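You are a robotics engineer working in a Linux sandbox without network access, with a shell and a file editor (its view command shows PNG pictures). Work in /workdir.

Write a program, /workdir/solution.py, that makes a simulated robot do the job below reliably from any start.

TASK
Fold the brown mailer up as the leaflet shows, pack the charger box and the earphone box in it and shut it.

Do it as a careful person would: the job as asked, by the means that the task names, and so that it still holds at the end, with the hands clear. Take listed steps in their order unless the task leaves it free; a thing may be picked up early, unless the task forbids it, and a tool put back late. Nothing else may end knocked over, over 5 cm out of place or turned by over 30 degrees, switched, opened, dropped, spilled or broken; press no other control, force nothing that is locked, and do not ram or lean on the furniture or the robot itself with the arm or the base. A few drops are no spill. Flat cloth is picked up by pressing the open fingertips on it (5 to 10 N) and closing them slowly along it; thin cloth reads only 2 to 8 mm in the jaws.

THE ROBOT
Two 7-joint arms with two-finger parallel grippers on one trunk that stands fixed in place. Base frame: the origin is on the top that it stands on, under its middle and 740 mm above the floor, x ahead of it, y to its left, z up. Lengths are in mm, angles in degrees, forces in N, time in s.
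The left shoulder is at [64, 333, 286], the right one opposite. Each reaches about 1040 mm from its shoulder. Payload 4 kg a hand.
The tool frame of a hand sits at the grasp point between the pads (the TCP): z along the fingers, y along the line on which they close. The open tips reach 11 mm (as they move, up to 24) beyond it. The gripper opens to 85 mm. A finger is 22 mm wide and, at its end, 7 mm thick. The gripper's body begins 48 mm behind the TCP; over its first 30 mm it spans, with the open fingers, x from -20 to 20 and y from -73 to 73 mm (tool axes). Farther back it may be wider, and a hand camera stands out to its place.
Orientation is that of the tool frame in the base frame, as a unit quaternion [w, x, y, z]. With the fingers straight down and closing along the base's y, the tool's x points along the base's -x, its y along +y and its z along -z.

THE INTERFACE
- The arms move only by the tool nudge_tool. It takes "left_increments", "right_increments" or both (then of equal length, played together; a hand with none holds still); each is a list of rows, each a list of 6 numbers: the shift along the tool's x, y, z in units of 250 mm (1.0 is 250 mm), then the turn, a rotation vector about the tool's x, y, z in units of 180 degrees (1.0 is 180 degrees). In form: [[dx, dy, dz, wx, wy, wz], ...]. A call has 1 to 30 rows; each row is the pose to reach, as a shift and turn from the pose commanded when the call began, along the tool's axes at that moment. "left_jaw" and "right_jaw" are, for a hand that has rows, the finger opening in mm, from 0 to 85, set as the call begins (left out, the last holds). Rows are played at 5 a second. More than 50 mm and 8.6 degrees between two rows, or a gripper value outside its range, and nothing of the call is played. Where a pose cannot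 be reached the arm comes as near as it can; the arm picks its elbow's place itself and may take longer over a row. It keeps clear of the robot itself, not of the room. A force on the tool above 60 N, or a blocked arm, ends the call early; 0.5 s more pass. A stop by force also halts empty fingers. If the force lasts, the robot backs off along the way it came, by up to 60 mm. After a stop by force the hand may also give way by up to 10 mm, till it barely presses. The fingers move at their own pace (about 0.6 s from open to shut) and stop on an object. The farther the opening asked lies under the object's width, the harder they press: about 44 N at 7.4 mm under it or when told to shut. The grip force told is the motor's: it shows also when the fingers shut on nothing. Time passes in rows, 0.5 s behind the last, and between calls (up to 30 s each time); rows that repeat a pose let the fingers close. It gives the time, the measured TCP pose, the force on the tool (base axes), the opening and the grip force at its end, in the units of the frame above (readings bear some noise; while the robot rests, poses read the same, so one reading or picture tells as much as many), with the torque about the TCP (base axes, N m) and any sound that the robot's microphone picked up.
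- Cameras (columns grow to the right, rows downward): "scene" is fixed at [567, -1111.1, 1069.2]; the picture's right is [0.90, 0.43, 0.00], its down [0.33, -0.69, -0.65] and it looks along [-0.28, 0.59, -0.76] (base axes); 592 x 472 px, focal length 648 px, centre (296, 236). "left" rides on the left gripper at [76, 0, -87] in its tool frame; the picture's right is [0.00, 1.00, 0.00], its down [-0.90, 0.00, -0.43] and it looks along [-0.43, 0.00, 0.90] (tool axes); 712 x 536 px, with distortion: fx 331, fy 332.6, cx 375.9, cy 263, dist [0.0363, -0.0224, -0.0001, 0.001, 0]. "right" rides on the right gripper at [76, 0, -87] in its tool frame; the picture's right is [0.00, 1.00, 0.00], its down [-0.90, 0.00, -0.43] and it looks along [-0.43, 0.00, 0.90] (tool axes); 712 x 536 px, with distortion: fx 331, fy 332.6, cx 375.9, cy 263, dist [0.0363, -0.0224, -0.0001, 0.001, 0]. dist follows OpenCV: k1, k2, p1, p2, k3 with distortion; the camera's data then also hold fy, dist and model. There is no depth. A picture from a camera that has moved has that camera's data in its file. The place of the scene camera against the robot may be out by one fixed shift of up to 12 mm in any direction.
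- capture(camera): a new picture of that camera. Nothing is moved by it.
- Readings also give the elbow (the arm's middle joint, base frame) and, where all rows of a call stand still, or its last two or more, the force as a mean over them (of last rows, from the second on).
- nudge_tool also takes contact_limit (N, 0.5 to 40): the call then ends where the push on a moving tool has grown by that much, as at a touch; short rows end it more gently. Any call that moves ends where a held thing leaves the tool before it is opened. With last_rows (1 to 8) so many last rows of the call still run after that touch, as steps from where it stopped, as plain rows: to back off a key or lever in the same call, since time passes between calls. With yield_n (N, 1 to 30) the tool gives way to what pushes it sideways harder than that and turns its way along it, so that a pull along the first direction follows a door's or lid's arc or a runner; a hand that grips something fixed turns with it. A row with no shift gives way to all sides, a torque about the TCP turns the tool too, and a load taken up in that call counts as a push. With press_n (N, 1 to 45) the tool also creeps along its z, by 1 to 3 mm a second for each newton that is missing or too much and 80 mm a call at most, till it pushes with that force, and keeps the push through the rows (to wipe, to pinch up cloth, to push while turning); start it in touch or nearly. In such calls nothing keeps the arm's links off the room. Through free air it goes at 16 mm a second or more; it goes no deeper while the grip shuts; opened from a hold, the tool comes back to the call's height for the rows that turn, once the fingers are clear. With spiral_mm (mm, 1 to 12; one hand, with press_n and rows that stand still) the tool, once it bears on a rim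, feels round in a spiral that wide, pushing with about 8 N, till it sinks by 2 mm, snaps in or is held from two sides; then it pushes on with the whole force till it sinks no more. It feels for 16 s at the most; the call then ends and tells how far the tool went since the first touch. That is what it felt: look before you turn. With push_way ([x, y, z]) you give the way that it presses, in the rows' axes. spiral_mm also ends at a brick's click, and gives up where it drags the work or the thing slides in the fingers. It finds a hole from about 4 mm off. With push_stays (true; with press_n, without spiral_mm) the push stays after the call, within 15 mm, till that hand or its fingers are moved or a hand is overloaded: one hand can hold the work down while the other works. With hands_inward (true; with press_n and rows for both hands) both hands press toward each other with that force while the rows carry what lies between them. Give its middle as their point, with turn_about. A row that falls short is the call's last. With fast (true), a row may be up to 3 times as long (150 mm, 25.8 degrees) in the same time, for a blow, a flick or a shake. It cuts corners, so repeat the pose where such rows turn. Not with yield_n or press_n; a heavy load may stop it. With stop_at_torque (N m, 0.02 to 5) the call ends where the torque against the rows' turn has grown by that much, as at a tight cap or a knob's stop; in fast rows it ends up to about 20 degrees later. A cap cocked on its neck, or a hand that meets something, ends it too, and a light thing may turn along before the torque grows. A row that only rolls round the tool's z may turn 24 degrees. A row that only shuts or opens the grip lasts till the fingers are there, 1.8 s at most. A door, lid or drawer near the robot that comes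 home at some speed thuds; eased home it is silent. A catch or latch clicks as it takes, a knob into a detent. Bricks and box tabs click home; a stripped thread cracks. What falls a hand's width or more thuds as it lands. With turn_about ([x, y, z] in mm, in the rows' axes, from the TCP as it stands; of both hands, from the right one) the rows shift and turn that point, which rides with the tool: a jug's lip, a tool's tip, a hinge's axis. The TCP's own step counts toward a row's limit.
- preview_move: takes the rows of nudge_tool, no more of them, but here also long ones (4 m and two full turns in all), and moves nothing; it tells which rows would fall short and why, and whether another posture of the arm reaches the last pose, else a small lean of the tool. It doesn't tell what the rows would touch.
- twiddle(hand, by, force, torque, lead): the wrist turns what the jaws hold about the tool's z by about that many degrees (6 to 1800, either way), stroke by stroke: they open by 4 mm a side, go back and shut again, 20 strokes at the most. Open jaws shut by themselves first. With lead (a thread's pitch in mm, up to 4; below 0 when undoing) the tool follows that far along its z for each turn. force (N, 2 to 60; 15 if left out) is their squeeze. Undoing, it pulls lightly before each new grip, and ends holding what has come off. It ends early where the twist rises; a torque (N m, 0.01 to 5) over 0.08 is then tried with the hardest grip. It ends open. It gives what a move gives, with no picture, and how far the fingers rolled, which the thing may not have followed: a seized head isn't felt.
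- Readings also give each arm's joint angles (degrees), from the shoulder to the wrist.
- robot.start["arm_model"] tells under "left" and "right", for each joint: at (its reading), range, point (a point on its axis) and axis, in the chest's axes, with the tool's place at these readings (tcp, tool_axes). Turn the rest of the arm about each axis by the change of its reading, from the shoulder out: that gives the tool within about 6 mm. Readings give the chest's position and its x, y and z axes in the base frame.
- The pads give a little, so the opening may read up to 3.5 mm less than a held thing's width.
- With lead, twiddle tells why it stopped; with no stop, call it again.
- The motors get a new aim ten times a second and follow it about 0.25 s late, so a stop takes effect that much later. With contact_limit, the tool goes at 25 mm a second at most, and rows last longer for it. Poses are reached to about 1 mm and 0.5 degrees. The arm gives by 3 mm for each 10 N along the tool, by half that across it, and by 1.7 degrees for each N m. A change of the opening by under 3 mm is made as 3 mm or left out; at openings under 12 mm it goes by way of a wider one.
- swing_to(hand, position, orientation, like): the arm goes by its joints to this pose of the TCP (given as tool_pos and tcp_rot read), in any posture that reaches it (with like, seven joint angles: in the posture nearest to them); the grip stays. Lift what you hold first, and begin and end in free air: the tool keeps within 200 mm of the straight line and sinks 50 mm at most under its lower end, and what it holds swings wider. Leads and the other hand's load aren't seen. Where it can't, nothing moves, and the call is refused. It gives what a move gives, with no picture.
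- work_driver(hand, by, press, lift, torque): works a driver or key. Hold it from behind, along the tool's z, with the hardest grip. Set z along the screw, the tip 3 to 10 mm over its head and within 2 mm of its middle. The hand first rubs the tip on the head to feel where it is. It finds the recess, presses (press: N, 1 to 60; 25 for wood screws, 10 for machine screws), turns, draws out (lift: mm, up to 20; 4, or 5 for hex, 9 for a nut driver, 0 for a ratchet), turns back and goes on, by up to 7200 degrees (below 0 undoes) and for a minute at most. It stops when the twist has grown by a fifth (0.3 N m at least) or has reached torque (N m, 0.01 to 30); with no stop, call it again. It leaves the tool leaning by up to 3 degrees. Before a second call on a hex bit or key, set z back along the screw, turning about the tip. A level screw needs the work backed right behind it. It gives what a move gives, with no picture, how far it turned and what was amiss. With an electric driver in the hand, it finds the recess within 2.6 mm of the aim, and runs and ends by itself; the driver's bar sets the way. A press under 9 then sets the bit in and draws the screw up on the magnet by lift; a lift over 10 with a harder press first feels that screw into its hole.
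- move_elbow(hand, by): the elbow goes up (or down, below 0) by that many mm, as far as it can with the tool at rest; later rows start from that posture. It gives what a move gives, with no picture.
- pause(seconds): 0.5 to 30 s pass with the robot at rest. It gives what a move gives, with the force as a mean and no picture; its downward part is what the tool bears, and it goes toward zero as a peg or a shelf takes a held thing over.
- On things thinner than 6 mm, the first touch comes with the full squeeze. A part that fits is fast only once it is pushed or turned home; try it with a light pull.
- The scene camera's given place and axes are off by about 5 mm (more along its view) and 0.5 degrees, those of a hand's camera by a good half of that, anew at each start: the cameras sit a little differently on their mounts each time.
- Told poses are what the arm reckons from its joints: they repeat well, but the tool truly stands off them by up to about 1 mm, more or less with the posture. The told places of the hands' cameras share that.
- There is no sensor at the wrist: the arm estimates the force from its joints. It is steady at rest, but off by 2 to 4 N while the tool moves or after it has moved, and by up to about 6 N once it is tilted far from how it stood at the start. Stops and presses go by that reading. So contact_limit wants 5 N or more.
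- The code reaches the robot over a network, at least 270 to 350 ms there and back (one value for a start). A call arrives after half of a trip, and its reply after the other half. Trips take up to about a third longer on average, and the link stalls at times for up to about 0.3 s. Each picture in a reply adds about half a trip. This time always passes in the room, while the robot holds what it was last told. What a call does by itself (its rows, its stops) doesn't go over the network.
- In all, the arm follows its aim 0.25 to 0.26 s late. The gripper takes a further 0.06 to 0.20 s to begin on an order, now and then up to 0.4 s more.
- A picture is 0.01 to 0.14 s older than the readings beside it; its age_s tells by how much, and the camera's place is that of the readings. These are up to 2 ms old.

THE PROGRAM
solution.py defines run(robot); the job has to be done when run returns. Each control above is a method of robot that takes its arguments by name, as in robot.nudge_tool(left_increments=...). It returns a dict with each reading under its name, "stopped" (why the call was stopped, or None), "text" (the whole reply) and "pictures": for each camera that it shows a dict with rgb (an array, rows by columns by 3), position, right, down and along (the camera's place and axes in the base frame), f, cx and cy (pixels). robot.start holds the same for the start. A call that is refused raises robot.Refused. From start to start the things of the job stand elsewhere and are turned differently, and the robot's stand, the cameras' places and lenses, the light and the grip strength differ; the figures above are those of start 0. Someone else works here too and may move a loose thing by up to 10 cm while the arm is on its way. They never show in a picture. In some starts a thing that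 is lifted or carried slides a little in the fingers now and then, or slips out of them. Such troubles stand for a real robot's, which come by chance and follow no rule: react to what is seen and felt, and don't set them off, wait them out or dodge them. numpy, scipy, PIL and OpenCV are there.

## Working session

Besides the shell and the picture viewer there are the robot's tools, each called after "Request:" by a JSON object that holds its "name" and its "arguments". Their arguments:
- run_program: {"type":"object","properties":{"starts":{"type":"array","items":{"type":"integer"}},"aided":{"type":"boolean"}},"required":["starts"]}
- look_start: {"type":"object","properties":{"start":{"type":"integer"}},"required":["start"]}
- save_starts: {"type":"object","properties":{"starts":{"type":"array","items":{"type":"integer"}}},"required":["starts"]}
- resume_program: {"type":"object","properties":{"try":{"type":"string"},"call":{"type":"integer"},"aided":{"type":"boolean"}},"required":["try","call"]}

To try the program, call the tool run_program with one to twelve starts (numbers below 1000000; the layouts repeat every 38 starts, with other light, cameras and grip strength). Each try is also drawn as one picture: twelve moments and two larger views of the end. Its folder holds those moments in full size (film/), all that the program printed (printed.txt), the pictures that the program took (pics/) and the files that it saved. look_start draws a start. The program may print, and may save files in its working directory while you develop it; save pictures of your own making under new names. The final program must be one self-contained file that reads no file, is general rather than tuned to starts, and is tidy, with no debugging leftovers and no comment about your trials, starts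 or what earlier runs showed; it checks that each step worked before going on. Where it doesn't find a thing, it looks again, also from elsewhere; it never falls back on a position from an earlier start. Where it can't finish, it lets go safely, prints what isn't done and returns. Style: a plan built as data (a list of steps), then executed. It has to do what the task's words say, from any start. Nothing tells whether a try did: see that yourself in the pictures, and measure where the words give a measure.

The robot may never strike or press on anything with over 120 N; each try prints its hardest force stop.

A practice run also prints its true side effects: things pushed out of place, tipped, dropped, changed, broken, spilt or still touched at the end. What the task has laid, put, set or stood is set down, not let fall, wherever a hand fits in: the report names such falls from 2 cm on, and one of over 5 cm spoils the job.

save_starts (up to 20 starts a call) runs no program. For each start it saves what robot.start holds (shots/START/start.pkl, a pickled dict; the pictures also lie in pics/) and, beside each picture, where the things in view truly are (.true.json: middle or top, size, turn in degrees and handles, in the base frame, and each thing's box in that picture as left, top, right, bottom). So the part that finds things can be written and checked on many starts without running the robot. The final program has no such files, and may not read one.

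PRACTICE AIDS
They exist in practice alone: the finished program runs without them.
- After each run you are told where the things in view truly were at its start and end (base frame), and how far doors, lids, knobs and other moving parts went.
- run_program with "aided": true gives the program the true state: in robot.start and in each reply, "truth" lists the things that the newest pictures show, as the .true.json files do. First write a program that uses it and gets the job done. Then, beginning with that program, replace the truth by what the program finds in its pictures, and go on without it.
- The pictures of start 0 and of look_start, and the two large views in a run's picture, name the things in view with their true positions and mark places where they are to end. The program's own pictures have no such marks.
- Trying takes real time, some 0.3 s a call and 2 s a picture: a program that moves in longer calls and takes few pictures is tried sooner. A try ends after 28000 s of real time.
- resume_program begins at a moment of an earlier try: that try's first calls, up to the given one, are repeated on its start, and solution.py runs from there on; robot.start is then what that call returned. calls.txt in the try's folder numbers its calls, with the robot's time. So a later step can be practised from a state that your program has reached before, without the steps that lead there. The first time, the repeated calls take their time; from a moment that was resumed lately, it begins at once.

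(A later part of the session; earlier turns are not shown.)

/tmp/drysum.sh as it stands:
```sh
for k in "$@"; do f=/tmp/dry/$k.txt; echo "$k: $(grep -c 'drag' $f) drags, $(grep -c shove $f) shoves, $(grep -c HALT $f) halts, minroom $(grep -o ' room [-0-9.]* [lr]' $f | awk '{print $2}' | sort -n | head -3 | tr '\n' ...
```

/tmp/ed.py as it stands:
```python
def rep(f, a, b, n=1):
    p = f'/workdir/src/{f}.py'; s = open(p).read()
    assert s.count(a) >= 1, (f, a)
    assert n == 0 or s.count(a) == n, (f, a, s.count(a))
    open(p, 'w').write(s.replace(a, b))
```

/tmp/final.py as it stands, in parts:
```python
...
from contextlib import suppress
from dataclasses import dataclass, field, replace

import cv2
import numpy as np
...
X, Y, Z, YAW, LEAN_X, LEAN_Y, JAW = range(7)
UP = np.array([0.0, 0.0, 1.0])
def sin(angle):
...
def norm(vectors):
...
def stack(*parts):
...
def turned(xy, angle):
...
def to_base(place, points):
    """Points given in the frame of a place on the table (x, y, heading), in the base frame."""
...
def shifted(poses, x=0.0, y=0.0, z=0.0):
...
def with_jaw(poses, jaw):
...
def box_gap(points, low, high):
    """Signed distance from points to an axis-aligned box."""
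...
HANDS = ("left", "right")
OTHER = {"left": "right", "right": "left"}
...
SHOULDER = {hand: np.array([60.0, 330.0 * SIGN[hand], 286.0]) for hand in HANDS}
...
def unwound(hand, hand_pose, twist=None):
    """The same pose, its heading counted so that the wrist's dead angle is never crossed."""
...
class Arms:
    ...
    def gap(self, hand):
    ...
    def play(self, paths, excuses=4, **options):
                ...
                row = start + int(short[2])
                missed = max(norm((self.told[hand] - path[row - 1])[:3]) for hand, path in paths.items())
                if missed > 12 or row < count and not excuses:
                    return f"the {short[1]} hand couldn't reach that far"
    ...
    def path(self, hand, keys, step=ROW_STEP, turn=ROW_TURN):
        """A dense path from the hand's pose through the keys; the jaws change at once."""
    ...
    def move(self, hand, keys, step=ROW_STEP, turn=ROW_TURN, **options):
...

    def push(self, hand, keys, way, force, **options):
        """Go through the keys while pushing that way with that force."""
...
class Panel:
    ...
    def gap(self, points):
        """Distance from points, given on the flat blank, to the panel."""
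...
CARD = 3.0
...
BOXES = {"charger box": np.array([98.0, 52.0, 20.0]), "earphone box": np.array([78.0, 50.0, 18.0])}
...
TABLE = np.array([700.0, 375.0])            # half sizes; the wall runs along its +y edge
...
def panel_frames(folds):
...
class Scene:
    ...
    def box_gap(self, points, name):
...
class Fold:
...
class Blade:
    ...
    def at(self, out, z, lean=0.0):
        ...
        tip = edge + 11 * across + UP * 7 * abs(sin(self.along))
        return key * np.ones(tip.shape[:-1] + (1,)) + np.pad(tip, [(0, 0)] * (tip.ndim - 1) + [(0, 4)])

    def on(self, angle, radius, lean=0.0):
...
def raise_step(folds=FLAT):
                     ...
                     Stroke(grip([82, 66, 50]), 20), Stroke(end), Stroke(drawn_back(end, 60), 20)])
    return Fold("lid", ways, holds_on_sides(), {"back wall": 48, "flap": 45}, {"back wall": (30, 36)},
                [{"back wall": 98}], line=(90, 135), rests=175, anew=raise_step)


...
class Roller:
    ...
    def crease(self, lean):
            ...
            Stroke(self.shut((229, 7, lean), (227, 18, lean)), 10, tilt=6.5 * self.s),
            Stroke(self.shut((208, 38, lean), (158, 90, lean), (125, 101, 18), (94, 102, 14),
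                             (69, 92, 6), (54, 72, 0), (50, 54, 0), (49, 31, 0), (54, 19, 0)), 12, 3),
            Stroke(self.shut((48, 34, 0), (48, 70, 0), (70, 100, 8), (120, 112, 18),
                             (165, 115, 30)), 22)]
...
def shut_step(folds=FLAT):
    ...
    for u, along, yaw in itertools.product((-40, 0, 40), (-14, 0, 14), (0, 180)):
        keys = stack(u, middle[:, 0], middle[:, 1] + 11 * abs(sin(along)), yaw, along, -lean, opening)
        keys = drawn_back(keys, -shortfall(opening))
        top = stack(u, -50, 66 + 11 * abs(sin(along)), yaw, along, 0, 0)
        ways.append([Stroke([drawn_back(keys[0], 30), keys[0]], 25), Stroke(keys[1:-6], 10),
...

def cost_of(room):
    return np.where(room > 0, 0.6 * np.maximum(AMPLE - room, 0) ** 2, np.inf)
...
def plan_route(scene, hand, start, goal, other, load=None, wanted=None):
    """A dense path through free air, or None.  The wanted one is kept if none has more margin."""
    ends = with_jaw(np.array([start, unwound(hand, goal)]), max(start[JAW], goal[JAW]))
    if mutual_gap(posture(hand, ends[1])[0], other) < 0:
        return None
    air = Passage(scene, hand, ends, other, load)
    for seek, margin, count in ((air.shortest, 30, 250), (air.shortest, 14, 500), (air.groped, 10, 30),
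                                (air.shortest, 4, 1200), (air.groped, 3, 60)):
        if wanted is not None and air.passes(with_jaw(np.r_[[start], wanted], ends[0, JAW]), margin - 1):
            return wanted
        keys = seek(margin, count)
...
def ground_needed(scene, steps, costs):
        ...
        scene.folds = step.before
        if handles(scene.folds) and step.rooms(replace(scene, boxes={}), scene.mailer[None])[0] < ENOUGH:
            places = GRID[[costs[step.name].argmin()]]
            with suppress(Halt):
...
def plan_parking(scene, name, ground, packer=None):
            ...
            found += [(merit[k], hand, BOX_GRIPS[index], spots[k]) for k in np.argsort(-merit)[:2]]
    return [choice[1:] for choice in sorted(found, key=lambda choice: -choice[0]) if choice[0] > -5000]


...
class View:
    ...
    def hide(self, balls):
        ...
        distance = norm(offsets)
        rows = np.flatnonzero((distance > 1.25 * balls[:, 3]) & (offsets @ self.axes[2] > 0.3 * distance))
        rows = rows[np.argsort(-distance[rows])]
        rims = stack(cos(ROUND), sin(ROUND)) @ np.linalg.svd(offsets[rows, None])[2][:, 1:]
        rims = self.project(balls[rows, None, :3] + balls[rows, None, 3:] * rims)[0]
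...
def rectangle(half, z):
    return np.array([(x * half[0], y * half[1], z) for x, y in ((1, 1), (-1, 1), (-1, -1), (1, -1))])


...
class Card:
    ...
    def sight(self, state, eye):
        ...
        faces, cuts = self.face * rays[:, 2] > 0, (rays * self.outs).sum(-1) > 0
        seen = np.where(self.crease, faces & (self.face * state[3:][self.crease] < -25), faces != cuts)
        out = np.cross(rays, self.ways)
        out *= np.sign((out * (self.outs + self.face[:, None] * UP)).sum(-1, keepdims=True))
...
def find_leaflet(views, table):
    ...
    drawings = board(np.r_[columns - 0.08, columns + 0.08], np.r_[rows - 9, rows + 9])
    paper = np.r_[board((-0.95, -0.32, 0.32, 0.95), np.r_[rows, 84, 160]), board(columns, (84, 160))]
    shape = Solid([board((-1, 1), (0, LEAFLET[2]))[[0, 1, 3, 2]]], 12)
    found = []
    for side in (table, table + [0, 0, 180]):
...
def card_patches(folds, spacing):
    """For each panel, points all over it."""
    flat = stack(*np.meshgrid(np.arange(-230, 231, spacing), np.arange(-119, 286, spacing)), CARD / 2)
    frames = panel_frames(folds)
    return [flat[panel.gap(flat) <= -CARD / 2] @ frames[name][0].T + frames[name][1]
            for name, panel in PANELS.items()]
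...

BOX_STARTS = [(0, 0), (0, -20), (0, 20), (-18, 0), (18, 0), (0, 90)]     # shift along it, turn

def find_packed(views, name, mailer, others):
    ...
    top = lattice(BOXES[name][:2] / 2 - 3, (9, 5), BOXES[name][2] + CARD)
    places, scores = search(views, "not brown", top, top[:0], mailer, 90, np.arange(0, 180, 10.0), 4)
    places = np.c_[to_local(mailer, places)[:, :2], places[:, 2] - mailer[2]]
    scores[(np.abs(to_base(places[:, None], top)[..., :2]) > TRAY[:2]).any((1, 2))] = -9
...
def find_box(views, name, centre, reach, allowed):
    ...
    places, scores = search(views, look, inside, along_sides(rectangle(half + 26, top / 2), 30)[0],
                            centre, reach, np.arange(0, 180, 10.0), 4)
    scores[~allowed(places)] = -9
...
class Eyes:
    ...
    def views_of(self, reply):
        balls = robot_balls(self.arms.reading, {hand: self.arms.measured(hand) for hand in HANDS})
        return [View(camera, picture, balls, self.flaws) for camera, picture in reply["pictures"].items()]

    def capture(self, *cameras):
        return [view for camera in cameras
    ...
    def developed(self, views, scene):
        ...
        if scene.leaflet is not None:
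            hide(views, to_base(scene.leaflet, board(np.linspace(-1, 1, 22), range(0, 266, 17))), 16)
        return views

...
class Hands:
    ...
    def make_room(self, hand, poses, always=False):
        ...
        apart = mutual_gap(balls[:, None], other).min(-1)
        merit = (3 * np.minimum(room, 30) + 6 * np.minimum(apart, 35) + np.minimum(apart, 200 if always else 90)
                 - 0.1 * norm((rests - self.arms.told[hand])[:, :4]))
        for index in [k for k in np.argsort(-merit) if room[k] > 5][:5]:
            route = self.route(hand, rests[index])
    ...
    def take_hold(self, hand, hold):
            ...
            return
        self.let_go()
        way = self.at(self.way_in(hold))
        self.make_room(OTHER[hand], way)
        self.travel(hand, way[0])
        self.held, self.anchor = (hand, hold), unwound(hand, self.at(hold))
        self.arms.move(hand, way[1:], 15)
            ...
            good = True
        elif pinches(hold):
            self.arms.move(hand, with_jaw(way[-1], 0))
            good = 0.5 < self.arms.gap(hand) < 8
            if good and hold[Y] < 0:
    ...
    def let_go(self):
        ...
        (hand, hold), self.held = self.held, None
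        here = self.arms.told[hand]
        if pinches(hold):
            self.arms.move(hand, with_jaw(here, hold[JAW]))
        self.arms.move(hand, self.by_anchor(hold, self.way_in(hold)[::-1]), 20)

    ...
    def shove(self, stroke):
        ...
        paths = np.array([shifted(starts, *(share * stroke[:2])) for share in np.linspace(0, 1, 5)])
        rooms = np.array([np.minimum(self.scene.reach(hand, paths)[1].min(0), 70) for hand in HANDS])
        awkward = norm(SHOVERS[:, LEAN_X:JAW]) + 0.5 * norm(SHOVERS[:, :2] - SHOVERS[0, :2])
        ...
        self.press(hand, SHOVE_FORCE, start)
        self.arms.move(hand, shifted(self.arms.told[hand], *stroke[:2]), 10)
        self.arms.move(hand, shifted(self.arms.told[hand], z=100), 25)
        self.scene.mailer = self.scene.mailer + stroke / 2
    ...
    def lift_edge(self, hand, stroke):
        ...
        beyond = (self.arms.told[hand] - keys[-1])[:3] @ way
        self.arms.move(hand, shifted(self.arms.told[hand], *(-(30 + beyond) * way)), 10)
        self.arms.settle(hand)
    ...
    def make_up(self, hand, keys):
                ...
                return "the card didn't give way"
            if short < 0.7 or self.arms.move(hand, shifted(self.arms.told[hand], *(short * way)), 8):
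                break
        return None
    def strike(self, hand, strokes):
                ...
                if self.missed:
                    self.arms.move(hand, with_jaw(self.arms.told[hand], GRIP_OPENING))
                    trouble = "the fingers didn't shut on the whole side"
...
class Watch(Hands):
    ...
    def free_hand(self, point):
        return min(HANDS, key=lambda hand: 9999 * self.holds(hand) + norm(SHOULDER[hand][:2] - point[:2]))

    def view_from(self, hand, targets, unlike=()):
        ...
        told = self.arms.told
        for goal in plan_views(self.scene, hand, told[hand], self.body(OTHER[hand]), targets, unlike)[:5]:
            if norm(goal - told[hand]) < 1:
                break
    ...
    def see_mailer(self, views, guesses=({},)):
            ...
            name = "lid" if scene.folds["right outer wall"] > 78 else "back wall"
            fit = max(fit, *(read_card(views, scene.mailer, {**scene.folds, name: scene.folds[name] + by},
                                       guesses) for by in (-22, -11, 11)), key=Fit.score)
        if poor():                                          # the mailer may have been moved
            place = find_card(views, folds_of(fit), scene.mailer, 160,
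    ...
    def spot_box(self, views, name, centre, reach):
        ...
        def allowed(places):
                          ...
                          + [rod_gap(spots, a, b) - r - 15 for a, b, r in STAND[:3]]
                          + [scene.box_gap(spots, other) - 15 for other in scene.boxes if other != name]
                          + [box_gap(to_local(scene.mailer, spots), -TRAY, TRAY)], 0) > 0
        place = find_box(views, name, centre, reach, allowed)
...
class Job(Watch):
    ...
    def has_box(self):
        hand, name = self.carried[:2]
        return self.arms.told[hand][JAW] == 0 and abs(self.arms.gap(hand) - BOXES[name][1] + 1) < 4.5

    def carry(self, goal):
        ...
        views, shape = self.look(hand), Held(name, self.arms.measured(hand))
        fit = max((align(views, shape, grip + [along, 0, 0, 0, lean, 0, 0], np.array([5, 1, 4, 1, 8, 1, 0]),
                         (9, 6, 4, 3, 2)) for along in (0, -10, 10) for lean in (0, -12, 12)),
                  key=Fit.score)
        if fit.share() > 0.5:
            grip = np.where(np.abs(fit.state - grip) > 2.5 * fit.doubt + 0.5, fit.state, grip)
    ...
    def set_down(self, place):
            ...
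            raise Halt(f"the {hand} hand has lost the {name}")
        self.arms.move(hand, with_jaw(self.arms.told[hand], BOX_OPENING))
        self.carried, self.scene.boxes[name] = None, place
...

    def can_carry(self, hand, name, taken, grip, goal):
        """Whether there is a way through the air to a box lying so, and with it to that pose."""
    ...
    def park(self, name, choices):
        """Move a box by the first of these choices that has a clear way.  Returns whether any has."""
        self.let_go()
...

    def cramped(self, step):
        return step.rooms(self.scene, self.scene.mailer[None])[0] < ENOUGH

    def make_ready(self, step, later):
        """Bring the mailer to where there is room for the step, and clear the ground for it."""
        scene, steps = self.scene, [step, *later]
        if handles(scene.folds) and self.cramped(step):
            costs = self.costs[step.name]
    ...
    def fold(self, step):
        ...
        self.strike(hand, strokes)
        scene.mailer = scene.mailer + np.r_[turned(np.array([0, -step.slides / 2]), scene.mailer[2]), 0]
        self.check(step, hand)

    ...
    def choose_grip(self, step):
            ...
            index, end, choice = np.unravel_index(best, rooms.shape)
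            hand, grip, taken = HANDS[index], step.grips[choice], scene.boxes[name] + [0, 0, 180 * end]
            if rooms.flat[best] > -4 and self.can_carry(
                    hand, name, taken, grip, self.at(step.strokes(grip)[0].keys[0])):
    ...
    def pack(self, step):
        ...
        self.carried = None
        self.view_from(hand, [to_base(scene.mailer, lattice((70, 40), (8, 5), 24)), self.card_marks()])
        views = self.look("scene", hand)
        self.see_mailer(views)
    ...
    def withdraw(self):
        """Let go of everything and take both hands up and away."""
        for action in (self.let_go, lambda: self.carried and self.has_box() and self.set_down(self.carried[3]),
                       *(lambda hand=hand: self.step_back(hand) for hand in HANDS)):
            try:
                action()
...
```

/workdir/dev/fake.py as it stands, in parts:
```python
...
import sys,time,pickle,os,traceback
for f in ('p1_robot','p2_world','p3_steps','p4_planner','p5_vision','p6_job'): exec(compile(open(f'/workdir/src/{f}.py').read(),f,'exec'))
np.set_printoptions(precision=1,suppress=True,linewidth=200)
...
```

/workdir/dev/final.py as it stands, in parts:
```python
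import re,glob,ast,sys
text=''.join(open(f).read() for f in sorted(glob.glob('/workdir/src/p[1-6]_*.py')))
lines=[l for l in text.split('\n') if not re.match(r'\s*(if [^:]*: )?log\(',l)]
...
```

```bash
cd /workdir; rm -rf /tmp/w; mkdir /tmp/w; cp -r src /tmp/w/src; cat > /tmp/e8.py <<'EOF'
exec(open('/tmp/ed.py').read().replace('/workdir/src','/tmp/w/src'))
rep('p1_robot','''                missed = max(norm((self.told[hand] - path[row - 1])[:3]) for hand, path in paths.items())
''','''                missed = max(norm((self.told[hand] - paths[hand][row - 1])[:3]) for hand in paths)
''')
rep('p3_steps','''        return key * np.ones(tip.shape[:-1] + (1,)) + np.pad(tip, [(0, 0)] * (tip.ndim - 1) + [(0, 4)])
''','''        return shifted(key, *np.moveaxis(tip, -1, 0))
''')
rep('p3_steps','''{"back wall": 48, "flap": 45}, {"back wall": (30, 36)},
                [{"back wall": 98}], line=(90, 135), rests=175, anew=raise_step)''','''{"back wall": 48, "flap": 45},
                {"back wall": (30, 36)}, [{"back wall": 98}], line=(90, 135), rests=175,
                anew=raise_step)''')
rep('p3_steps','''(94, 102, 14),
                             (69, 92, 6), (54, 72, 0), (50, 54, 0), (49, 31, 0), (54, 19, 0)), 12, 3),''','''(94, 102, 14),
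                             (69, 92, 6), (54, 72, 0), (50, 54, 0), (49, 31, 0), (54, 19, 0)),
                   12, 3),''')
rep('p3_steps','''        keys = stack(u, middle[:, 0], middle[:, 1] + 11 * abs(sin(along)), yaw, along, -lean, opening)
''','''        rise = 11 * abs(sin(along))
        keys = stack(u, middle[:, 0], middle[:, 1] + rise, yaw, along, -lean, opening)
''')
rep('p3_steps','stack(u, -50, 66 + 11 * abs(sin(along)), yaw','stack(u, -50, 66 + rise, yaw')
rep('p4_planner','''    for seek, margin, count in ((air.shortest, 30, 250), (air.shortest, 14, 500), (air.groped, 10, 30),
                                (air.shortest, 4, 1200), (air.groped, 3, 60)):
        if wanted is not None and air.passes(with_jaw(np.r_[[start], wanted], ends[0, JAW]), margin - 1):
''','''    for seek, margin, count in ((air.shortest, 30, 250), (air.shortest, 14, 500),
                                (air.groped, 10, 30), (air.shortest, 4, 1200), (air.groped, 3, 60)):
        if wanted is not None and air.passes(with_jaw(np.r_[[start], wanted], jaw), margin - 1):
''')
rep('p4_planner','''    ends = with_jaw(np.array([start, unwound(hand, goal)]), max(start[JAW], goal[JAW]))
''','''    jaw = max(start[JAW], goal[JAW])
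    ends = with_jaw(np.array([start, unwound(hand, goal)]), jaw)
''')
rep('p4_planner','''        if handles(scene.folds) and step.rooms(replace(scene, boxes={}), scene.mailer[None])[0] < ENOUGH:
''','''        if handles(scene.folds) and cramped(replace(scene, boxes={}), step):
''')
rep('p4_planner','''def cost_of(room):''','''def cramped(scene, step):
    return step.rooms(scene, scene.mailer[None])[0] < ENOUGH


def cost_of(room):''')
rep('p6_job','''    def cramped(self, step):
        return step.rooms(self.scene, self.scene.mailer[None])[0] < ENOUGH

''','')
rep('p6_job','self.cramped(step)','cramped(scene, step)',2)
rep('p4_planner','''    return [choice[1:] for choice in sorted(found, key=lambda choice: -choice[0]) if choice[0] > -5000]
''','''    found.sort(key=lambda choice: -choice[0])
    return [choice for merit, *choice in found if merit > -5000]
''')
rep('p5_vision','''        rows = np.flatnonzero((distance > 1.25 * balls[:, 3]) & (offsets @ self.axes[2] > 0.3 * distance))
''','''        rows = np.flatnonzero((distance > 1.25 * balls[:, 3])
                              & (offsets @ self.axes[2] > 0.3 * distance))
''')
rep('p5_vision','''    return np.array([(x * half[0], y * half[1], z) for x, y in ((1, 1), (-1, 1), (-1, -1), (1, -1))])
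''','''    return stack(half[0] * np.array([1, -1, -1, 1]), half[1] * np.array([1, 1, -1, -1]), z)
''')
rep('p5_vision','''        seen = np.where(self.crease, faces & (self.face * state[3:][self.crease] < -25), faces != cuts)
''','''        bulges = self.face * state[3:][self.crease] < -25
        seen = np.where(self.crease, faces & bulges, faces != cuts)
''')
rep('p5_vision','''    paper = np.r_[board((-0.95, -0.32, 0.32, 0.95), np.r_[rows, 84, 160]), board(columns, (84, 160))]
''','''    paper = np.r_[board((-0.95, -0.32, 0.32, 0.95), np.r_[rows, 84, 160]),
                  board(columns, (84, 160))]
''')
rep('p5_vision','''    flat = stack(*np.meshgrid(np.arange(-230, 231, spacing), np.arange(-119, 286, spacing)), CARD / 2)
    frames = panel_frames(folds)
''','''    u, v = np.meshgrid(np.arange(-230, 231, spacing), np.arange(-119, 286, spacing))
    flat, frames = stack(u, v, CARD / 2), panel_frames(folds)
''')
rep('p5_vision','''    places, scores = search(views, "not brown", top, top[:0], mailer, 90, np.arange(0, 180, 10.0), 4)
''','''    places, scores = search(views, "not brown", top, top[:0], mailer, 90, BOX_TURNS, 4)
''')
rep('p5_vision','''centre, reach, np.arange(0, 180, 10.0), 4)''','''centre, reach, BOX_TURNS, 4)''')
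rep('p5_vision','''BOX_STARTS = [''','''BOX_TURNS = np.arange(0, 180, 10.0)
BOX_STARTS = [''')
rep('p5_vision','''        return [View(camera, picture, balls, self.flaws) for camera, picture in reply["pictures"].items()]
''','''        return [View(camera, picture, balls, self.flaws)
                for camera, picture in reply["pictures"].items()]
''')
rep('p5_vision','''            hide(views, to_base(scene.leaflet, board(np.linspace(-1, 1, 22), range(0, 266, 17))), 16)
''','''            sheet = board(np.linspace(-1, 1, 22), range(0, 266, 17))
            hide(views, to_base(scene.leaflet, sheet), 16)
''')
rep('p6_job','''        merit = (3 * np.minimum(room, 30) + 6 * np.minimum(apart, 35) + np.minimum(apart, 200 if always else 90)
''','''        merit = (3 * np.minimum(room, 30) + 6 * np.minimum(apart, 35)
                 + np.minimum(apart, 200 if always else 90)
''')
rep('p6_job','''np.array([np.minimum(self.scene.reach(hand, paths)[1].min(0), 70) for hand in HANDS])''','''np.minimum([self.scene.reach(hand, paths)[1].min(0) for hand in HANDS], 70)''')
rep('p6_job','''            if short < 0.7 or self.arms.move(hand, shifted(self.arms.told[hand], *(short * way)), 8):
''','''            if short < 0.7 or self.arms.shift(hand, short * way, 8):
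''')
rep('p1_robot','''    def push(self, hand, keys''','''    def shift(self, hand, by, step):
        return self.move(hand, shifted(self.told[hand], *by), step)

    def set_jaws(self, hand, opening):
        return self.move(hand, with_jaw(self.told[hand], opening))

    def push(self, hand, keys''')
rep('p6_job','self.arms.move(hand, shifted(self.arms.told[hand], *stroke[:2]), 10)','self.arms.shift(hand, stroke[:2], 10)')
rep('p6_job','self.arms.move(hand, shifted(self.arms.told[hand], z=100), 25)','self.arms.shift(hand, 100 * UP, 25)')
rep('p6_job','self.arms.move(hand, shifted(self.arms.told[hand], *(-(30 + beyond) * way)), 10)','self.arms.shift(hand, -(30 + beyond) * way, 10)')
rep('p6_job','self.arms.move(hand, with_jaw(self.arms.told[hand], GRIP_OPENING))','self.arms.set_jaws(hand, GRIP_OPENING)')
rep('p6_job','self.arms.move(hand, with_jaw(self.arms.told[hand], BOX_OPENING))','self.arms.set_jaws(hand, BOX_OPENING)')
rep('p6_job','''        here = self.arms.told[hand]
        if pinches(hold):
            self.arms.move(hand, with_jaw(here, hold[JAW]))
''','''        if pinches(hold):
            self.arms.set_jaws(hand, hold[JAW])
''')
rep('p6_job','''                here = self.arms.told[hand]
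                self.arms.move(hand, drawn_back(here, max(strokes[-1].keys[-1, Z] - here[Z], 60)), 15)
''','''                here, clear = self.arms.told[hand], strokes[-1].keys[-1, Z]
                self.arms.move(hand, drawn_back(here, max(clear - here[Z], 60)), 15)
''')
rep('p6_job','''        return min(HANDS, key=lambda hand: 9999 * self.holds(hand) + norm(SHOULDER[hand][:2] - point[:2]))
''','''        return min(HANDS, key=lambda hand: (self.holds(hand), norm(SHOULDER[hand][:2] - point[:2])))
''')
rep('p6_job','''        for goal in plan_views(self.scene, hand, told[hand], self.body(OTHER[hand]), targets, unlike)[:5]:
''','''        goals = plan_views(self.scene, hand, told[hand], self.body(OTHER[hand]), targets, unlike)
        for goal in goals[:5]:
''')
rep('p6_job','''            fit = max(fit, *(read_card(views, scene.mailer, {**scene.folds, name: scene.folds[name] + by},
                                       guesses) for by in (-22, -11, 11)), key=Fit.score)
''','''            states = [{**scene.folds, name: scene.folds[name] + by} for by in (-22, -11, 11)]
            fit = max(fit, *(read_card(views, scene.mailer, folds, guesses) for folds in states),
                      key=Fit.score)
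''')
rep('p6_job','''                          + [scene.box_gap(spots, other) - 15 for other in scene.boxes if other != name]
''','''                          + [scene.box_gap(spots, box) - 15 for box in scene.boxes if box != name]
''')
rep('p6_job','''        return self.arms.told[hand][JAW] == 0 and abs(self.arms.gap(hand) - BOXES[name][1] + 1) < 4.5
''','''        width = BOXES[name][1] - 1
        return self.arms.told[hand][JAW] == 0 and abs(self.arms.gap(hand) - width) < 4.5
''')
rep('p6_job','''        fit = max((align(views, shape, grip + [along, 0, 0, 0, lean, 0, 0], np.array([5, 1, 4, 1, 8, 1, 0]),
                         (9, 6, 4, 3, 2)) for along in (0, -10, 10) for lean in (0, -12, 12)),
                  key=Fit.score)
''','''        guesses = [grip + [by, 0, 0, 0, lean, 0, 0] for by in (0, -10, 10) for lean in (0, -12, 12)]
        fit = max((align(views, shape, guess, np.array([5, 1, 4, 1, 8, 1, 0]), (9, 6, 4, 3, 2))
                   for guess in guesses), key=Fit.score)
''')
rep('p6_job','''"""Move a box by the first of these choices that has a clear way.  Returns whether any has."""''','''"""Move a box by the first of these choices that has a clear way, if any has."""''')
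rep('p6_job','''        scene.mailer = scene.mailer + np.r_[turned(np.array([0, -step.slides / 2]), scene.mailer[2]), 0]
''','''        scene.mailer = to_base(scene.mailer, np.array([0, -step.slides / 2, scene.mailer[2]]))
''')
rep('p6_job','''            hand, grip, taken = HANDS[index], step.grips[choice], scene.boxes[name] + [0, 0, 180 * end]
''','''            hand, grip = HANDS[index], step.grips[choice]
            taken = scene.boxes[name] + [0, 0, 180 * end]
''')
rep('p6_job','''        self.view_from(hand, [to_base(scene.mailer, lattice((70, 40), (8, 5), 24)), self.card_marks()])
''','''        tray = to_base(scene.mailer, lattice((70, 40), (8, 5), 24))
        self.view_from(hand, [tray, self.card_marks()])
''')
rep('p6_job','''        self.let_go()
        if self.carried and self.has_box():
            self.set_down(self.carried[3])
        if self.carried:
''','''        self.let_go()
        self.put_back()
        if self.carried:
''')
rep('p6_job','''    def can_carry(self''','''    def put_back(self):
        if self.carried and self.has_box():
            self.set_down(self.carried[3])

    def can_carry(self''')
rep('p6_job','''        for action in (self.let_go, lambda: self.carried and self.has_box() and self.set_down(self.carried[3]),
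                       *(lambda hand=hand: self.step_back(hand) for hand in HANDS)):
''','''        for action in (self.let_go, self.put_back, *(partial(self.step_back, h) for h in HANDS)):
''')
rep('p1_robot','''from dataclasses import dataclass, field, replace
''','''from dataclasses import dataclass, field, replace
from functools import partial
''')
EOF
python3 /tmp/e8.py && SRC=/tmp/w/src python3 - <<'EOF'
exec(open('/workdir/dev/lib.py').read())
new=front_step().ways
import importlib
H={'log':lambda *a:None}
for f in sorted(glob.glob('/workdir/src/p[1-6]_*.py')): exec(open(f).read(),H)
old=H['front_step']().ways
print(max(np.abs(a.keys-b.keys).max() for x,y in zip(new,old) for a,b in zip(x,y)), np.abs(rectangle(TABLE,3)-H['rectangle'](TABLE,3)).max())
EOF
cp /tmp/w/src/*.py src/; python3 dev/final.py; /tmp/drysum.sh 23 12 17 20 21 22 24 25 26
```

```text
0.0 0.0
once: ['run']
2632 lines
23: 4 drags, 1 shoves, 0 halts, minroom 8.8 15.8 22.4  | The mailer is folded, packed and shut.  899  229 END calls 287 pics 99
12: 3 drags, 3 shoves, 0 halts, minroom 14.5 16.7 20.9  | The mailer is folded, packed and shut.  881  143 END calls 286 pics 97
17: 0 drags, 0 shoves, 0 halts, minroom  |  
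20: 0 drags, 0 shoves, 0 halts, minroom  |  
21: 2 drags, 0 shoves, 0 halts, minroom 14.8 16.0 19.8  | The mailer is folded, packed and shut.  754  193 END calls 238 pics 83
22:  drags,  shoves,  halts, minroom  |  
24: 2 drags, 0 shoves, 0 halts, minroom 16.2 16.7 21.7  | The mailer is folded, packed and shut.  745  158 END calls 229 pics 81
25:  drags,  shoves,  halts, minroom  |  
26:  drags,  shoves,  halts, minroom  |  grep: /tmp/dry/22.txt: No such file or directory
grep: /tmp/dry/22.txt: No such file or directory
grep: /tmp/dry/22.txt: No such file or directory
grep: /tmp/dry/22.txt: No such file or directory
grep: /tmp/dry/22.txt: No such file or directory
tail: cannot open '/tmp/dry/22.txt' for reading: No such file or directory
grep: /tmp/dry/25.txt: No such file or directory
grep: /tmp/dry/25.txt: No such file or directory
grep: /tmp/dry/25.txt: No such file or directory
grep: /tmp/dry/25.txt: No such file or directory
grep: /tmp/dry/25.txt: No such file or directory
tail: cannot open '/tmp/dry/25.txt' for reading: No such file or directory
grep: /tmp/dry/26.txt: No such file or directory
grep: /tmp/dry/26.txt: No such file or directory
grep: /tmp/dry/26.txt: No such file or directory
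grep: /tmp/dry/26.txt: No such file or directory
grep: /tmp/dry/26.txt: No such file or directory
tail: cannot open '/tmp/dry/26.txt' for reading: No such file or directory
```

```bash
cd /workdir; sleep 240; /tmp/drysum.sh 17 20 21 22 2>/dev/null; ps aux | grep fake | head -5
```

```text
17: 3 drags, 1 shoves, 0 halts, minroom 12.8 12.9 13.2  | The mailer is folded, packed and shut.  887  101 END calls 287 pics 97
20: 3 drags, 0 shoves, 0 halts, minroom 12.9 12.9 16.4  | The mailer is folded, packed and shut.  854   79 END calls 277 pics 95
21: 2 drags, 0 shoves, 0 halts, minroom 9.5 16.0 16.3  | The mailer is folded, packed and shut.  832  125 END calls 262 pics 93
22: 2 drags, 0 shoves, 0 halts, minroom 13.6 14.3 17.2  | The mailer is folded, packed and shut.  835   64 END calls 260 pics 91
agent    14891  0.0  0.0   3660  2404 ?        S    13:43   0:00 xargs -P2 -I{} sh -c OMP_NUM_THREADS=1 OPENBLAS_NUM_THREADS=1 python3 dev/fake.py {} blind > /tmp/dry/{}.txt 2>&1
agent    15377  0.0  0.1   5260  4180 ?        S    13:57   0:00 sh -c OMP_NUM_THREADS=1 OPENBLAS_NUM_THREADS=1 python3 dev/fake.py 26 blind > /tmp/dry/26.txt 2>&1
agent    15386  0.0  0.1   5260  4212 ?        S    13:58   0:00 sh -c OMP_NUM_THREADS=1 OPENBLAS_NUM_THREADS=1 python3 dev/fake.py 27 blind > /tmp/dry/27.txt 2>&1
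```

```bash
cd /workdir; sleep 420; /tmp/drysum.sh 24 25 26 27 28 30 31 33 34 35 37 2>/dev/null; dev/mk.sh dev/na.py dev/h.py
```

```text
24: 2 drags, 0 shoves, 0 halts, minroom 13.6 14.3 16.7  | The mailer is folded, packed and shut.  813   67 END calls 254 pics 91
25: 4 drags, 0 shoves, 0 halts, minroom 12.4 15.2 26.8  | The mailer is folded, packed and shut.  902   81 END calls 288 pics 97
26: 3 drags, 0 shoves, 0 halts, minroom 12.9 12.9 16.4  | The mailer is folded, packed and shut.  857   85 END calls 276 pics 95
27: 3 drags, 0 shoves, 0 halts, minroom 14.3 20.3 20.6  | The mailer is folded, packed and shut.  854   83 END calls 265 pics 93
28: 4 drags, 0 shoves, 0 halts, minroom 14.7 21.4 24.6  | The mailer is folded, packed and shut.  888   68 END calls 284 pics 97
30: 3 drags, 0 shoves, 0 halts, minroom 12.9 13.0 16.5  | The mailer is folded, packed and shut.  875  126 END calls 283 pics 95
31: 3 drags, 0 shoves, 0 halts, minroom 12.9 13.1 14.2  | The mailer is folded, packed and shut.  842  117 END calls 268 pics 93
33: 4 drags, 0 shoves, 0 halts, minroom 19.0 26.8 27.3  | The mailer is folded, packed and shut.  853   73 END calls 266 pics 95
34: 4 drags, 0 shoves, 0 halts, minroom 11.2 13.6 20.8  | The mailer is folded, packed and shut.  863   89 END calls 269 pics 95
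35: 2 drags, 0 shoves, 0 halts, minroom 10.2 12.9 13.3  | The mailer is folded, packed and shut.  792   87 END calls 247 pics 91
37: 3 drags, 0 shoves, 0 halts, minroom 12.0 12.9 13.1  | The mailer is folded, packed and shut.  825  104 END calls 264 pics 93
```

Request:
{"name": "run_program", "arguments": {"starts": [172,173,174,176,177,178,179,180,182,183], "aided": true}}

```text
start 172: the program ran to its end; ended at 1017 s after 448 calls; force stops 0; side effects: none; picture: runs/052_start172/film.png
truly, at the start (base frame, mm): brown mailer middle [191.0, -136.0, 2.0], turned 112.0 degrees; charger box middle [234.0, -558.0, 10.0], turned 132.0 degrees; brown mailer inside top [187.0, -138.0, 3.0], turned 112.0 degrees; earphone box middle [72.0, 166.0, 9.0], turned -34.0 degrees; brown mailer front wall middle [273.0, -104.0, 2.0], turned to 0.0 degrees (shut 90.0, open 0.0); brown mailer left front ear middle [316.0, -216.0, 2.0], turned to -0.0 degrees (shut 90.0, open 0.0); brown mailer right front ear middle [227.0, 7.0, 2.0], turned to -0.0 degrees (shut 90.0, open 0.0); brown mailer left outer wall middle [239.0, -257.0, 2.0], turned to -0.0 degrees (shut 90.0, open 0.0); brown mailer left wall top middle [252.0, -290.0, 2.0], turned to 0.0 degrees (shut 90.0, open 0.0); brown mailer left inner wall middle [264.0, -322.0, 2.0], turned to 0.0 degrees (shut 90.0, open 0.0); brown mailer right outer wall middle [143.0, -16.0, 2.0], turned to -0.0 degrees (shut 90.0, open 0.0)
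truly, at the end (base frame, mm): brown mailer middle [257.0, -229.0, 2.0], turned 30.0 degrees; brown mailer back wall middle [230.0, -180.0, 33.0], turned to 91.1 degrees (shut 90.0, open 0.0); brown mailer right back ear middle [325.0, -155.0, 31.0], turned to 89.5 degrees (shut 90.0, open 0.0); brown mailer lid middle [254.0, -223.0, 89.0], turned to 62.2 degrees (shut 90.0, open 0.0); brown mailer right wall top middle [340.0, -181.0, 64.0], turned to 94.0 degrees (shut 90.0, open 0.0); brown mailer right lid wing middle [334.0, -190.0, 69.0], turned to 92.1 degrees (shut 90.0, open 0.0); brown mailer tuck flap middle [281.0, -271.0, 86.0], turned to 104.8 degrees (shut 90.0, open 0.0); brown mailer right outer wall middle [343.0, -180.0, 33.0], turned to 89.6 degrees (shut 90.0, open 0.0); brown mailer right inner wall middle [337.0, -183.0, 33.0], turned to 85.4 degrees (shut 90.0, open 0.0); brown mailer left lid wing middle [184.0, -276.0, 69.0], turned to 90.6 degrees (shut 90.0, open 0.0); brown mailer left wall top middle [175.0, -276.0, 64.0], turned to 93.4 degrees (shut 90.0, open 0.0); brown mailer front wall middle [286.0, -278.0, 33.0], turned to 89.2 degrees (shut 90.0, open 0.0); brown mailer left inner wall middle [178.0, -274.0, 33.0], turned to 85.9 degrees (shut 90.0, open 0.0); brown mailer left outer wall middle [172.0, -277.0, 33.0], turned to 89.6 degrees (shut 90.0, open 0.0)
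truly, parts that move: brown mailer front wall turns from 90 (shut) to 0 (open) degrees: 0 at the start, 0 to 146.5 on the way, 89.2 at the end; brown mailer left front ear turns from 90 (shut) to 0 (open) degrees: -0 at the start, -27.9 to 153.2 on the way, 89.5 at the end; brown mailer right front ear turns from 90 (shut) to 0 (open) degrees: -0 at the start, -27.9 to 159.8 on the way, 89.5 at the end; brown mailer left outer wall turns from 90 (shut) to 0 (open) degrees: -0 at the start, -0 to 90 on the way, 89.6 at the end; brown mailer left wall top turns from 90 (shut) to 0 (open) degrees: 0 at the start, -1 to 98.7 on the way, 93.4 at the end; brown mailer left inner wall turns from 90 (shut) to 0 (open) degrees: 0 at the start, 0 to 109.4 on the way, 85.9 at the end; brown mailer right outer wall turns from 90 (shut) to 0 (open) degrees: -0 at the start, -1 to 90.4 on the way, 89.6 at the end; brown mailer left back ear turns from 90 (shut) to 0 (open) degrees: 0 at the start, -57.7 to 157.8 on the way, 89.5 at the end
The mailer is folded, packed and shut.

start 173: the program ran to its end; ended at 1079 s after 458 calls; force stops 0; side effects: none; picture: runs/052_start173/film.png
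truly, at the start (base frame, mm): brown mailer middle [74.0, -163.0, 2.0], turned -86.0 degrees; charger box middle [278.0, 199.0, 10.0], turned 132.0 degrees; brown mailer inside top [78.0, -163.0, 3.0], turned -86.0 degrees; earphone box middle [392.0, -468.0, 9.0], turned 142.0 degrees; mailer leaflet middle [544.0, -139.0, 133.0], turned -84.0 degrees; brown mailer tuck flap middle [330.0, -145.0, 2.0], turned to -0.0 degrees (shut 90.0, open 0.0); brown mailer left lid wing middle [240.0, -40.0, 2.0], turned to 0.0 degrees (shut 90.0, open 0.0); brown mailer lid middle [248.0, -150.0, 2.0], turned to -0.0 degrees (shut 90.0, open 0.0); brown mailer right lid wing middle [256.0, -260.0, 2.0], turned to 0.0 degrees (shut 90.0, open 0.0)
truly, at the end (base frame, mm): brown mailer middle [341.0, -180.0, 2.0], turned 136.0 degrees; brown mailer right wall top middle [273.0, -113.0, 64.0], turned to 92.3 degrees (shut 90.0, open 0.0); brown mailer right front ear middle [295.0, -90.0, 32.0], turned to 89.5 degrees (shut 90.0, open 0.0); brown mailer right outer wall middle [270.0, -111.0, 33.0], turned to 89.6 degrees (shut 90.0, open 0.0); brown mailer right inner wall middle [276.0, -116.0, 33.0], turned to 87.0 degrees (shut 90.0, open 0.0); brown mailer right lid wing middle [279.0, -120.0, 39.0], turned to 92.8 degrees (shut 90.0, open 0.0); brown mailer left wall top middle [409.0, -246.0, 65.0], turned to 90.4 degrees (shut 90.0, open 0.0); brown mailer back wall middle [302.0, -220.0, 33.0], turned to 90.9 degrees (shut 90.0, open 0.0); brown mailer left lid wing middle [401.0, -241.0, 39.0], turned to 92.2 degrees (shut 90.0, open 0.0); brown mailer lid middle [340.0, -180.0, 62.0], turned to 91.5 degrees (shut 90.0, open 0.0); brown mailer left outer wall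 middle [411.0, -249.0, 33.0], turned to 89.6 degrees (shut 90.0, open 0.0); brown mailer left inner wall middle [406.0, -244.0, 34.0], turned to 89.0 degrees (shut 90.0, open 0.0); brown mailer front wall middle [381.0, -139.0, 33.0], turned to 89.5 degrees (shut 90.0, open 0.0); brown mailer tuck flap middle [378.0, -141.0, 32.0], turned to 88.1 degrees (shut 90.0, open 0.0); mailer leaflet middle [544.0, -139.0, 133.0], turned -84.0 degrees
truly, parts that move: brown mailer tuck flap turns from 90 (shut) to 0 (open) degrees: -0 at the start, -0 to 115.7 on the way, 88.1 at the end; brown mailer left lid wing turns from 90 (shut) to 0 (open) degrees: 0 at the start, -1.5 to 155.3 on the way, 92.2 at the end; brown mailer lid turns from 90 (shut) to 0 (open) degrees: -0 at the start, -2 to 91.5 on the way, 91.5 at the end; brown mailer right lid wing turns from 90 (shut) to 0 (open) degrees: 0 at the start, 0 to 157.5 on the way, 92.8 at the end; brown mailer right back ear turns from 90 (shut) to 0 (open) degrees: 0 at the start, -44.1 to 153.3 on the way, 89.5 at the end; brown mailer left back ear turns from 90 (shut) to 0 (open) degrees: 0 at the start, -44.1 to 154.9 on the way, 89.5 at the end; brown mailer back wall turns from 90 (shut) to 0 (open) degrees: -0 at the start, -0.2 to 151.9 on the way, 90.9 at the end; brown mailer left outer wall turns from 90 (shut) to 0 (open) degrees: -0 at the start, -0 to 89.9 on the way, 89.6 at the end
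The mailer is folded, packed and shut.

start 174: the program ran to its end; ended at 965 s after 421 calls; force stops 0; side effects: none; picture: runs/052_start174/film.png
truly, at the start (base frame, mm): brown mailer middle [286.0, -411.0, 2.0], turned -79.0 degrees; charger box middle [145.0, -134.0, 10.0], turned -37.0 degrees; earphone box middle [582.0, -581.0, 9.0], turned -150.0 degrees; mailer leaflet middle [470.0, -51.0, 133.0], turned -34.0 degrees; brown mailer right lid wing middle [478.0, -488.0, 2.0], turned to 0.0 degrees (shut 90.0, open 0.0); brown mailer right back ear middle [393.0, -513.0, 2.0], turned to 0.0 degrees (shut 90.0, open 0.0); brown mailer right inner wall middle [323.0, -607.0, 2.0], turned to 0.0 degrees (shut 90.0, open 0.0); brown mailer right wall top middle [317.0, -573.0, 2.0], turned to 0.0 degrees (shut 90.0, open 0.0); brown mailer right outer wall middle [310.0, -539.0, 2.0], turned to -0.0 degrees (shut 90.0, open 0.0); brown mailer lid middle [458.0, -379.0, 2.0], turned to -0.0 degrees (shut 90.0, open 0.0); brown mailer tuck flap middle [539.0, -364.0, 2.0], turned to -0.0 degrees (shut 90.0, open 0.0); brown mailer back wall middle [373.0, -395.0, 2.0], turned to -0.0 degrees (shut 90.0, open 0.0); brown mailer right front ear middle [223.0, -545.0, 2.0], turned to -0.0 degrees (shut 90.0, open 0.0); brown mailer left inner wall middle [250.0, -216.0, 2.0], turned to 0.0 degrees (shut 90.0, open 0.0); brown mailer left wall top middle [256.0, -249.0, 2.0], turned to 0.0 degrees (shut 90.0, open 0.0); brown mailer left lid wing middle [438.0, -271.0, 2.0], turned to 0.0 degrees (shut 90.0, open 0.0)
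truly, at the end (base frame, mm): brown mailer middle [396.0, -316.0, 2.0], turned 89.0 degrees; brown mailer lid middle [395.0, -316.0, 62.0], turned to 91.5 degrees (shut 90.0, open 0.0); brown mailer right wall top middle [397.0, -221.0, 64.0], turned to 92.4 degrees (shut 90.0, open 0.0); brown mailer front wall middle [452.0, -317.0, 33.0], turned to 89.5 degrees (shut 90.0, open 0.0); brown mailer left wall top middle [394.0, -412.0, 64.0], turned to 93.2 degrees (shut 90.0, open 0.0); brown mailer tuck flap middle [449.0, -317.0, 32.0], turned to 88.1 degrees (shut 90.0, open 0.0); brown mailer right lid wing middle [396.0, -230.0, 39.0], turned to 91.8 degrees (shut 90.0, open 0.0); brown mailer right front ear middle [429.0, -222.0, 32.0], turned to 89.5 degrees (shut 90.0, open 0.0); brown mailer right inner wall middle [397.0, -225.0, 33.0], turned to 87.0 degrees (shut 90.0, open 0.0); brown mailer left lid wing middle [393.0, -403.0, 39.0], turned to 91.0 degrees (shut 90.0, open 0.0); brown mailer right outer wall middle [397.0, -218.0, 33.0], turned to 89.6 degrees (shut 90.0, open 0.0); brown mailer back wall middle [340.0, -316.0, 33.0], turned to 90.9 degrees (shut 90.0, open 0.0); brown mailer left inner wall middle [394.0, -408.0, 33.0], turned to 86.2 degrees (shut 90.0, open 0.0); brown mailer left outer wall middle [394.0, -415.0, 33.0], turned to 89.6 degrees (shut 90.0, open 0.0); brown mailer right back ear middle [366.0, -221.0, 31.0], turned to 89.5 degrees (shut 90.0, open 0.0); mailer leaflet middle [470.0, -51.0, 133.0], turned -34.0 degrees
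truly, parts that move: brown mailer right lid wing turns from 90 (shut) to 0 (open) degrees: 0 at the start, 0 to 154.9 on the way, 91.8 at the end; brown mailer right back ear turns from 90 (shut) to 0 (open) degrees: 0 at the start, -56.7 to 154.8 on the way, 89.5 at the end; brown mailer right inner wall turns from 90 (shut) to 0 (open) degrees: 0 at the start, 0 to 109.6 on the way, 87 at the end; brown mailer right wall top turns from 90 (shut) to 0 (open) degrees: 0 at the start, 0 to 99 on the way, 92.4 at the end; brown mailer right outer wall turns from 90 (shut) to 0 (open) degrees: -0 at the start, -0 to 90.4 on the way, 89.6 at the end; brown mailer lid turns from 90 (shut) to 0 (open) degrees: -0 at the start, -3.3 to 91.5 on the way, 91.5 at the end; brown mailer tuck flap turns from 90 (shut) to 0 (open) degrees: -0 at the start, -0 to 111.5 on the way, 88.1 at the end; brown mailer back wall turns from 90 (shut) to 0 (open) degrees: -0 at the start, -0.2 to 155.5 on the way, 90.9 at the end
The mailer is folded, packed and shut.

start 176: the program ran to its end; ended at 1056 s after 436 calls; force stops 0; side effects: none; picture: runs/052_start176/film.png
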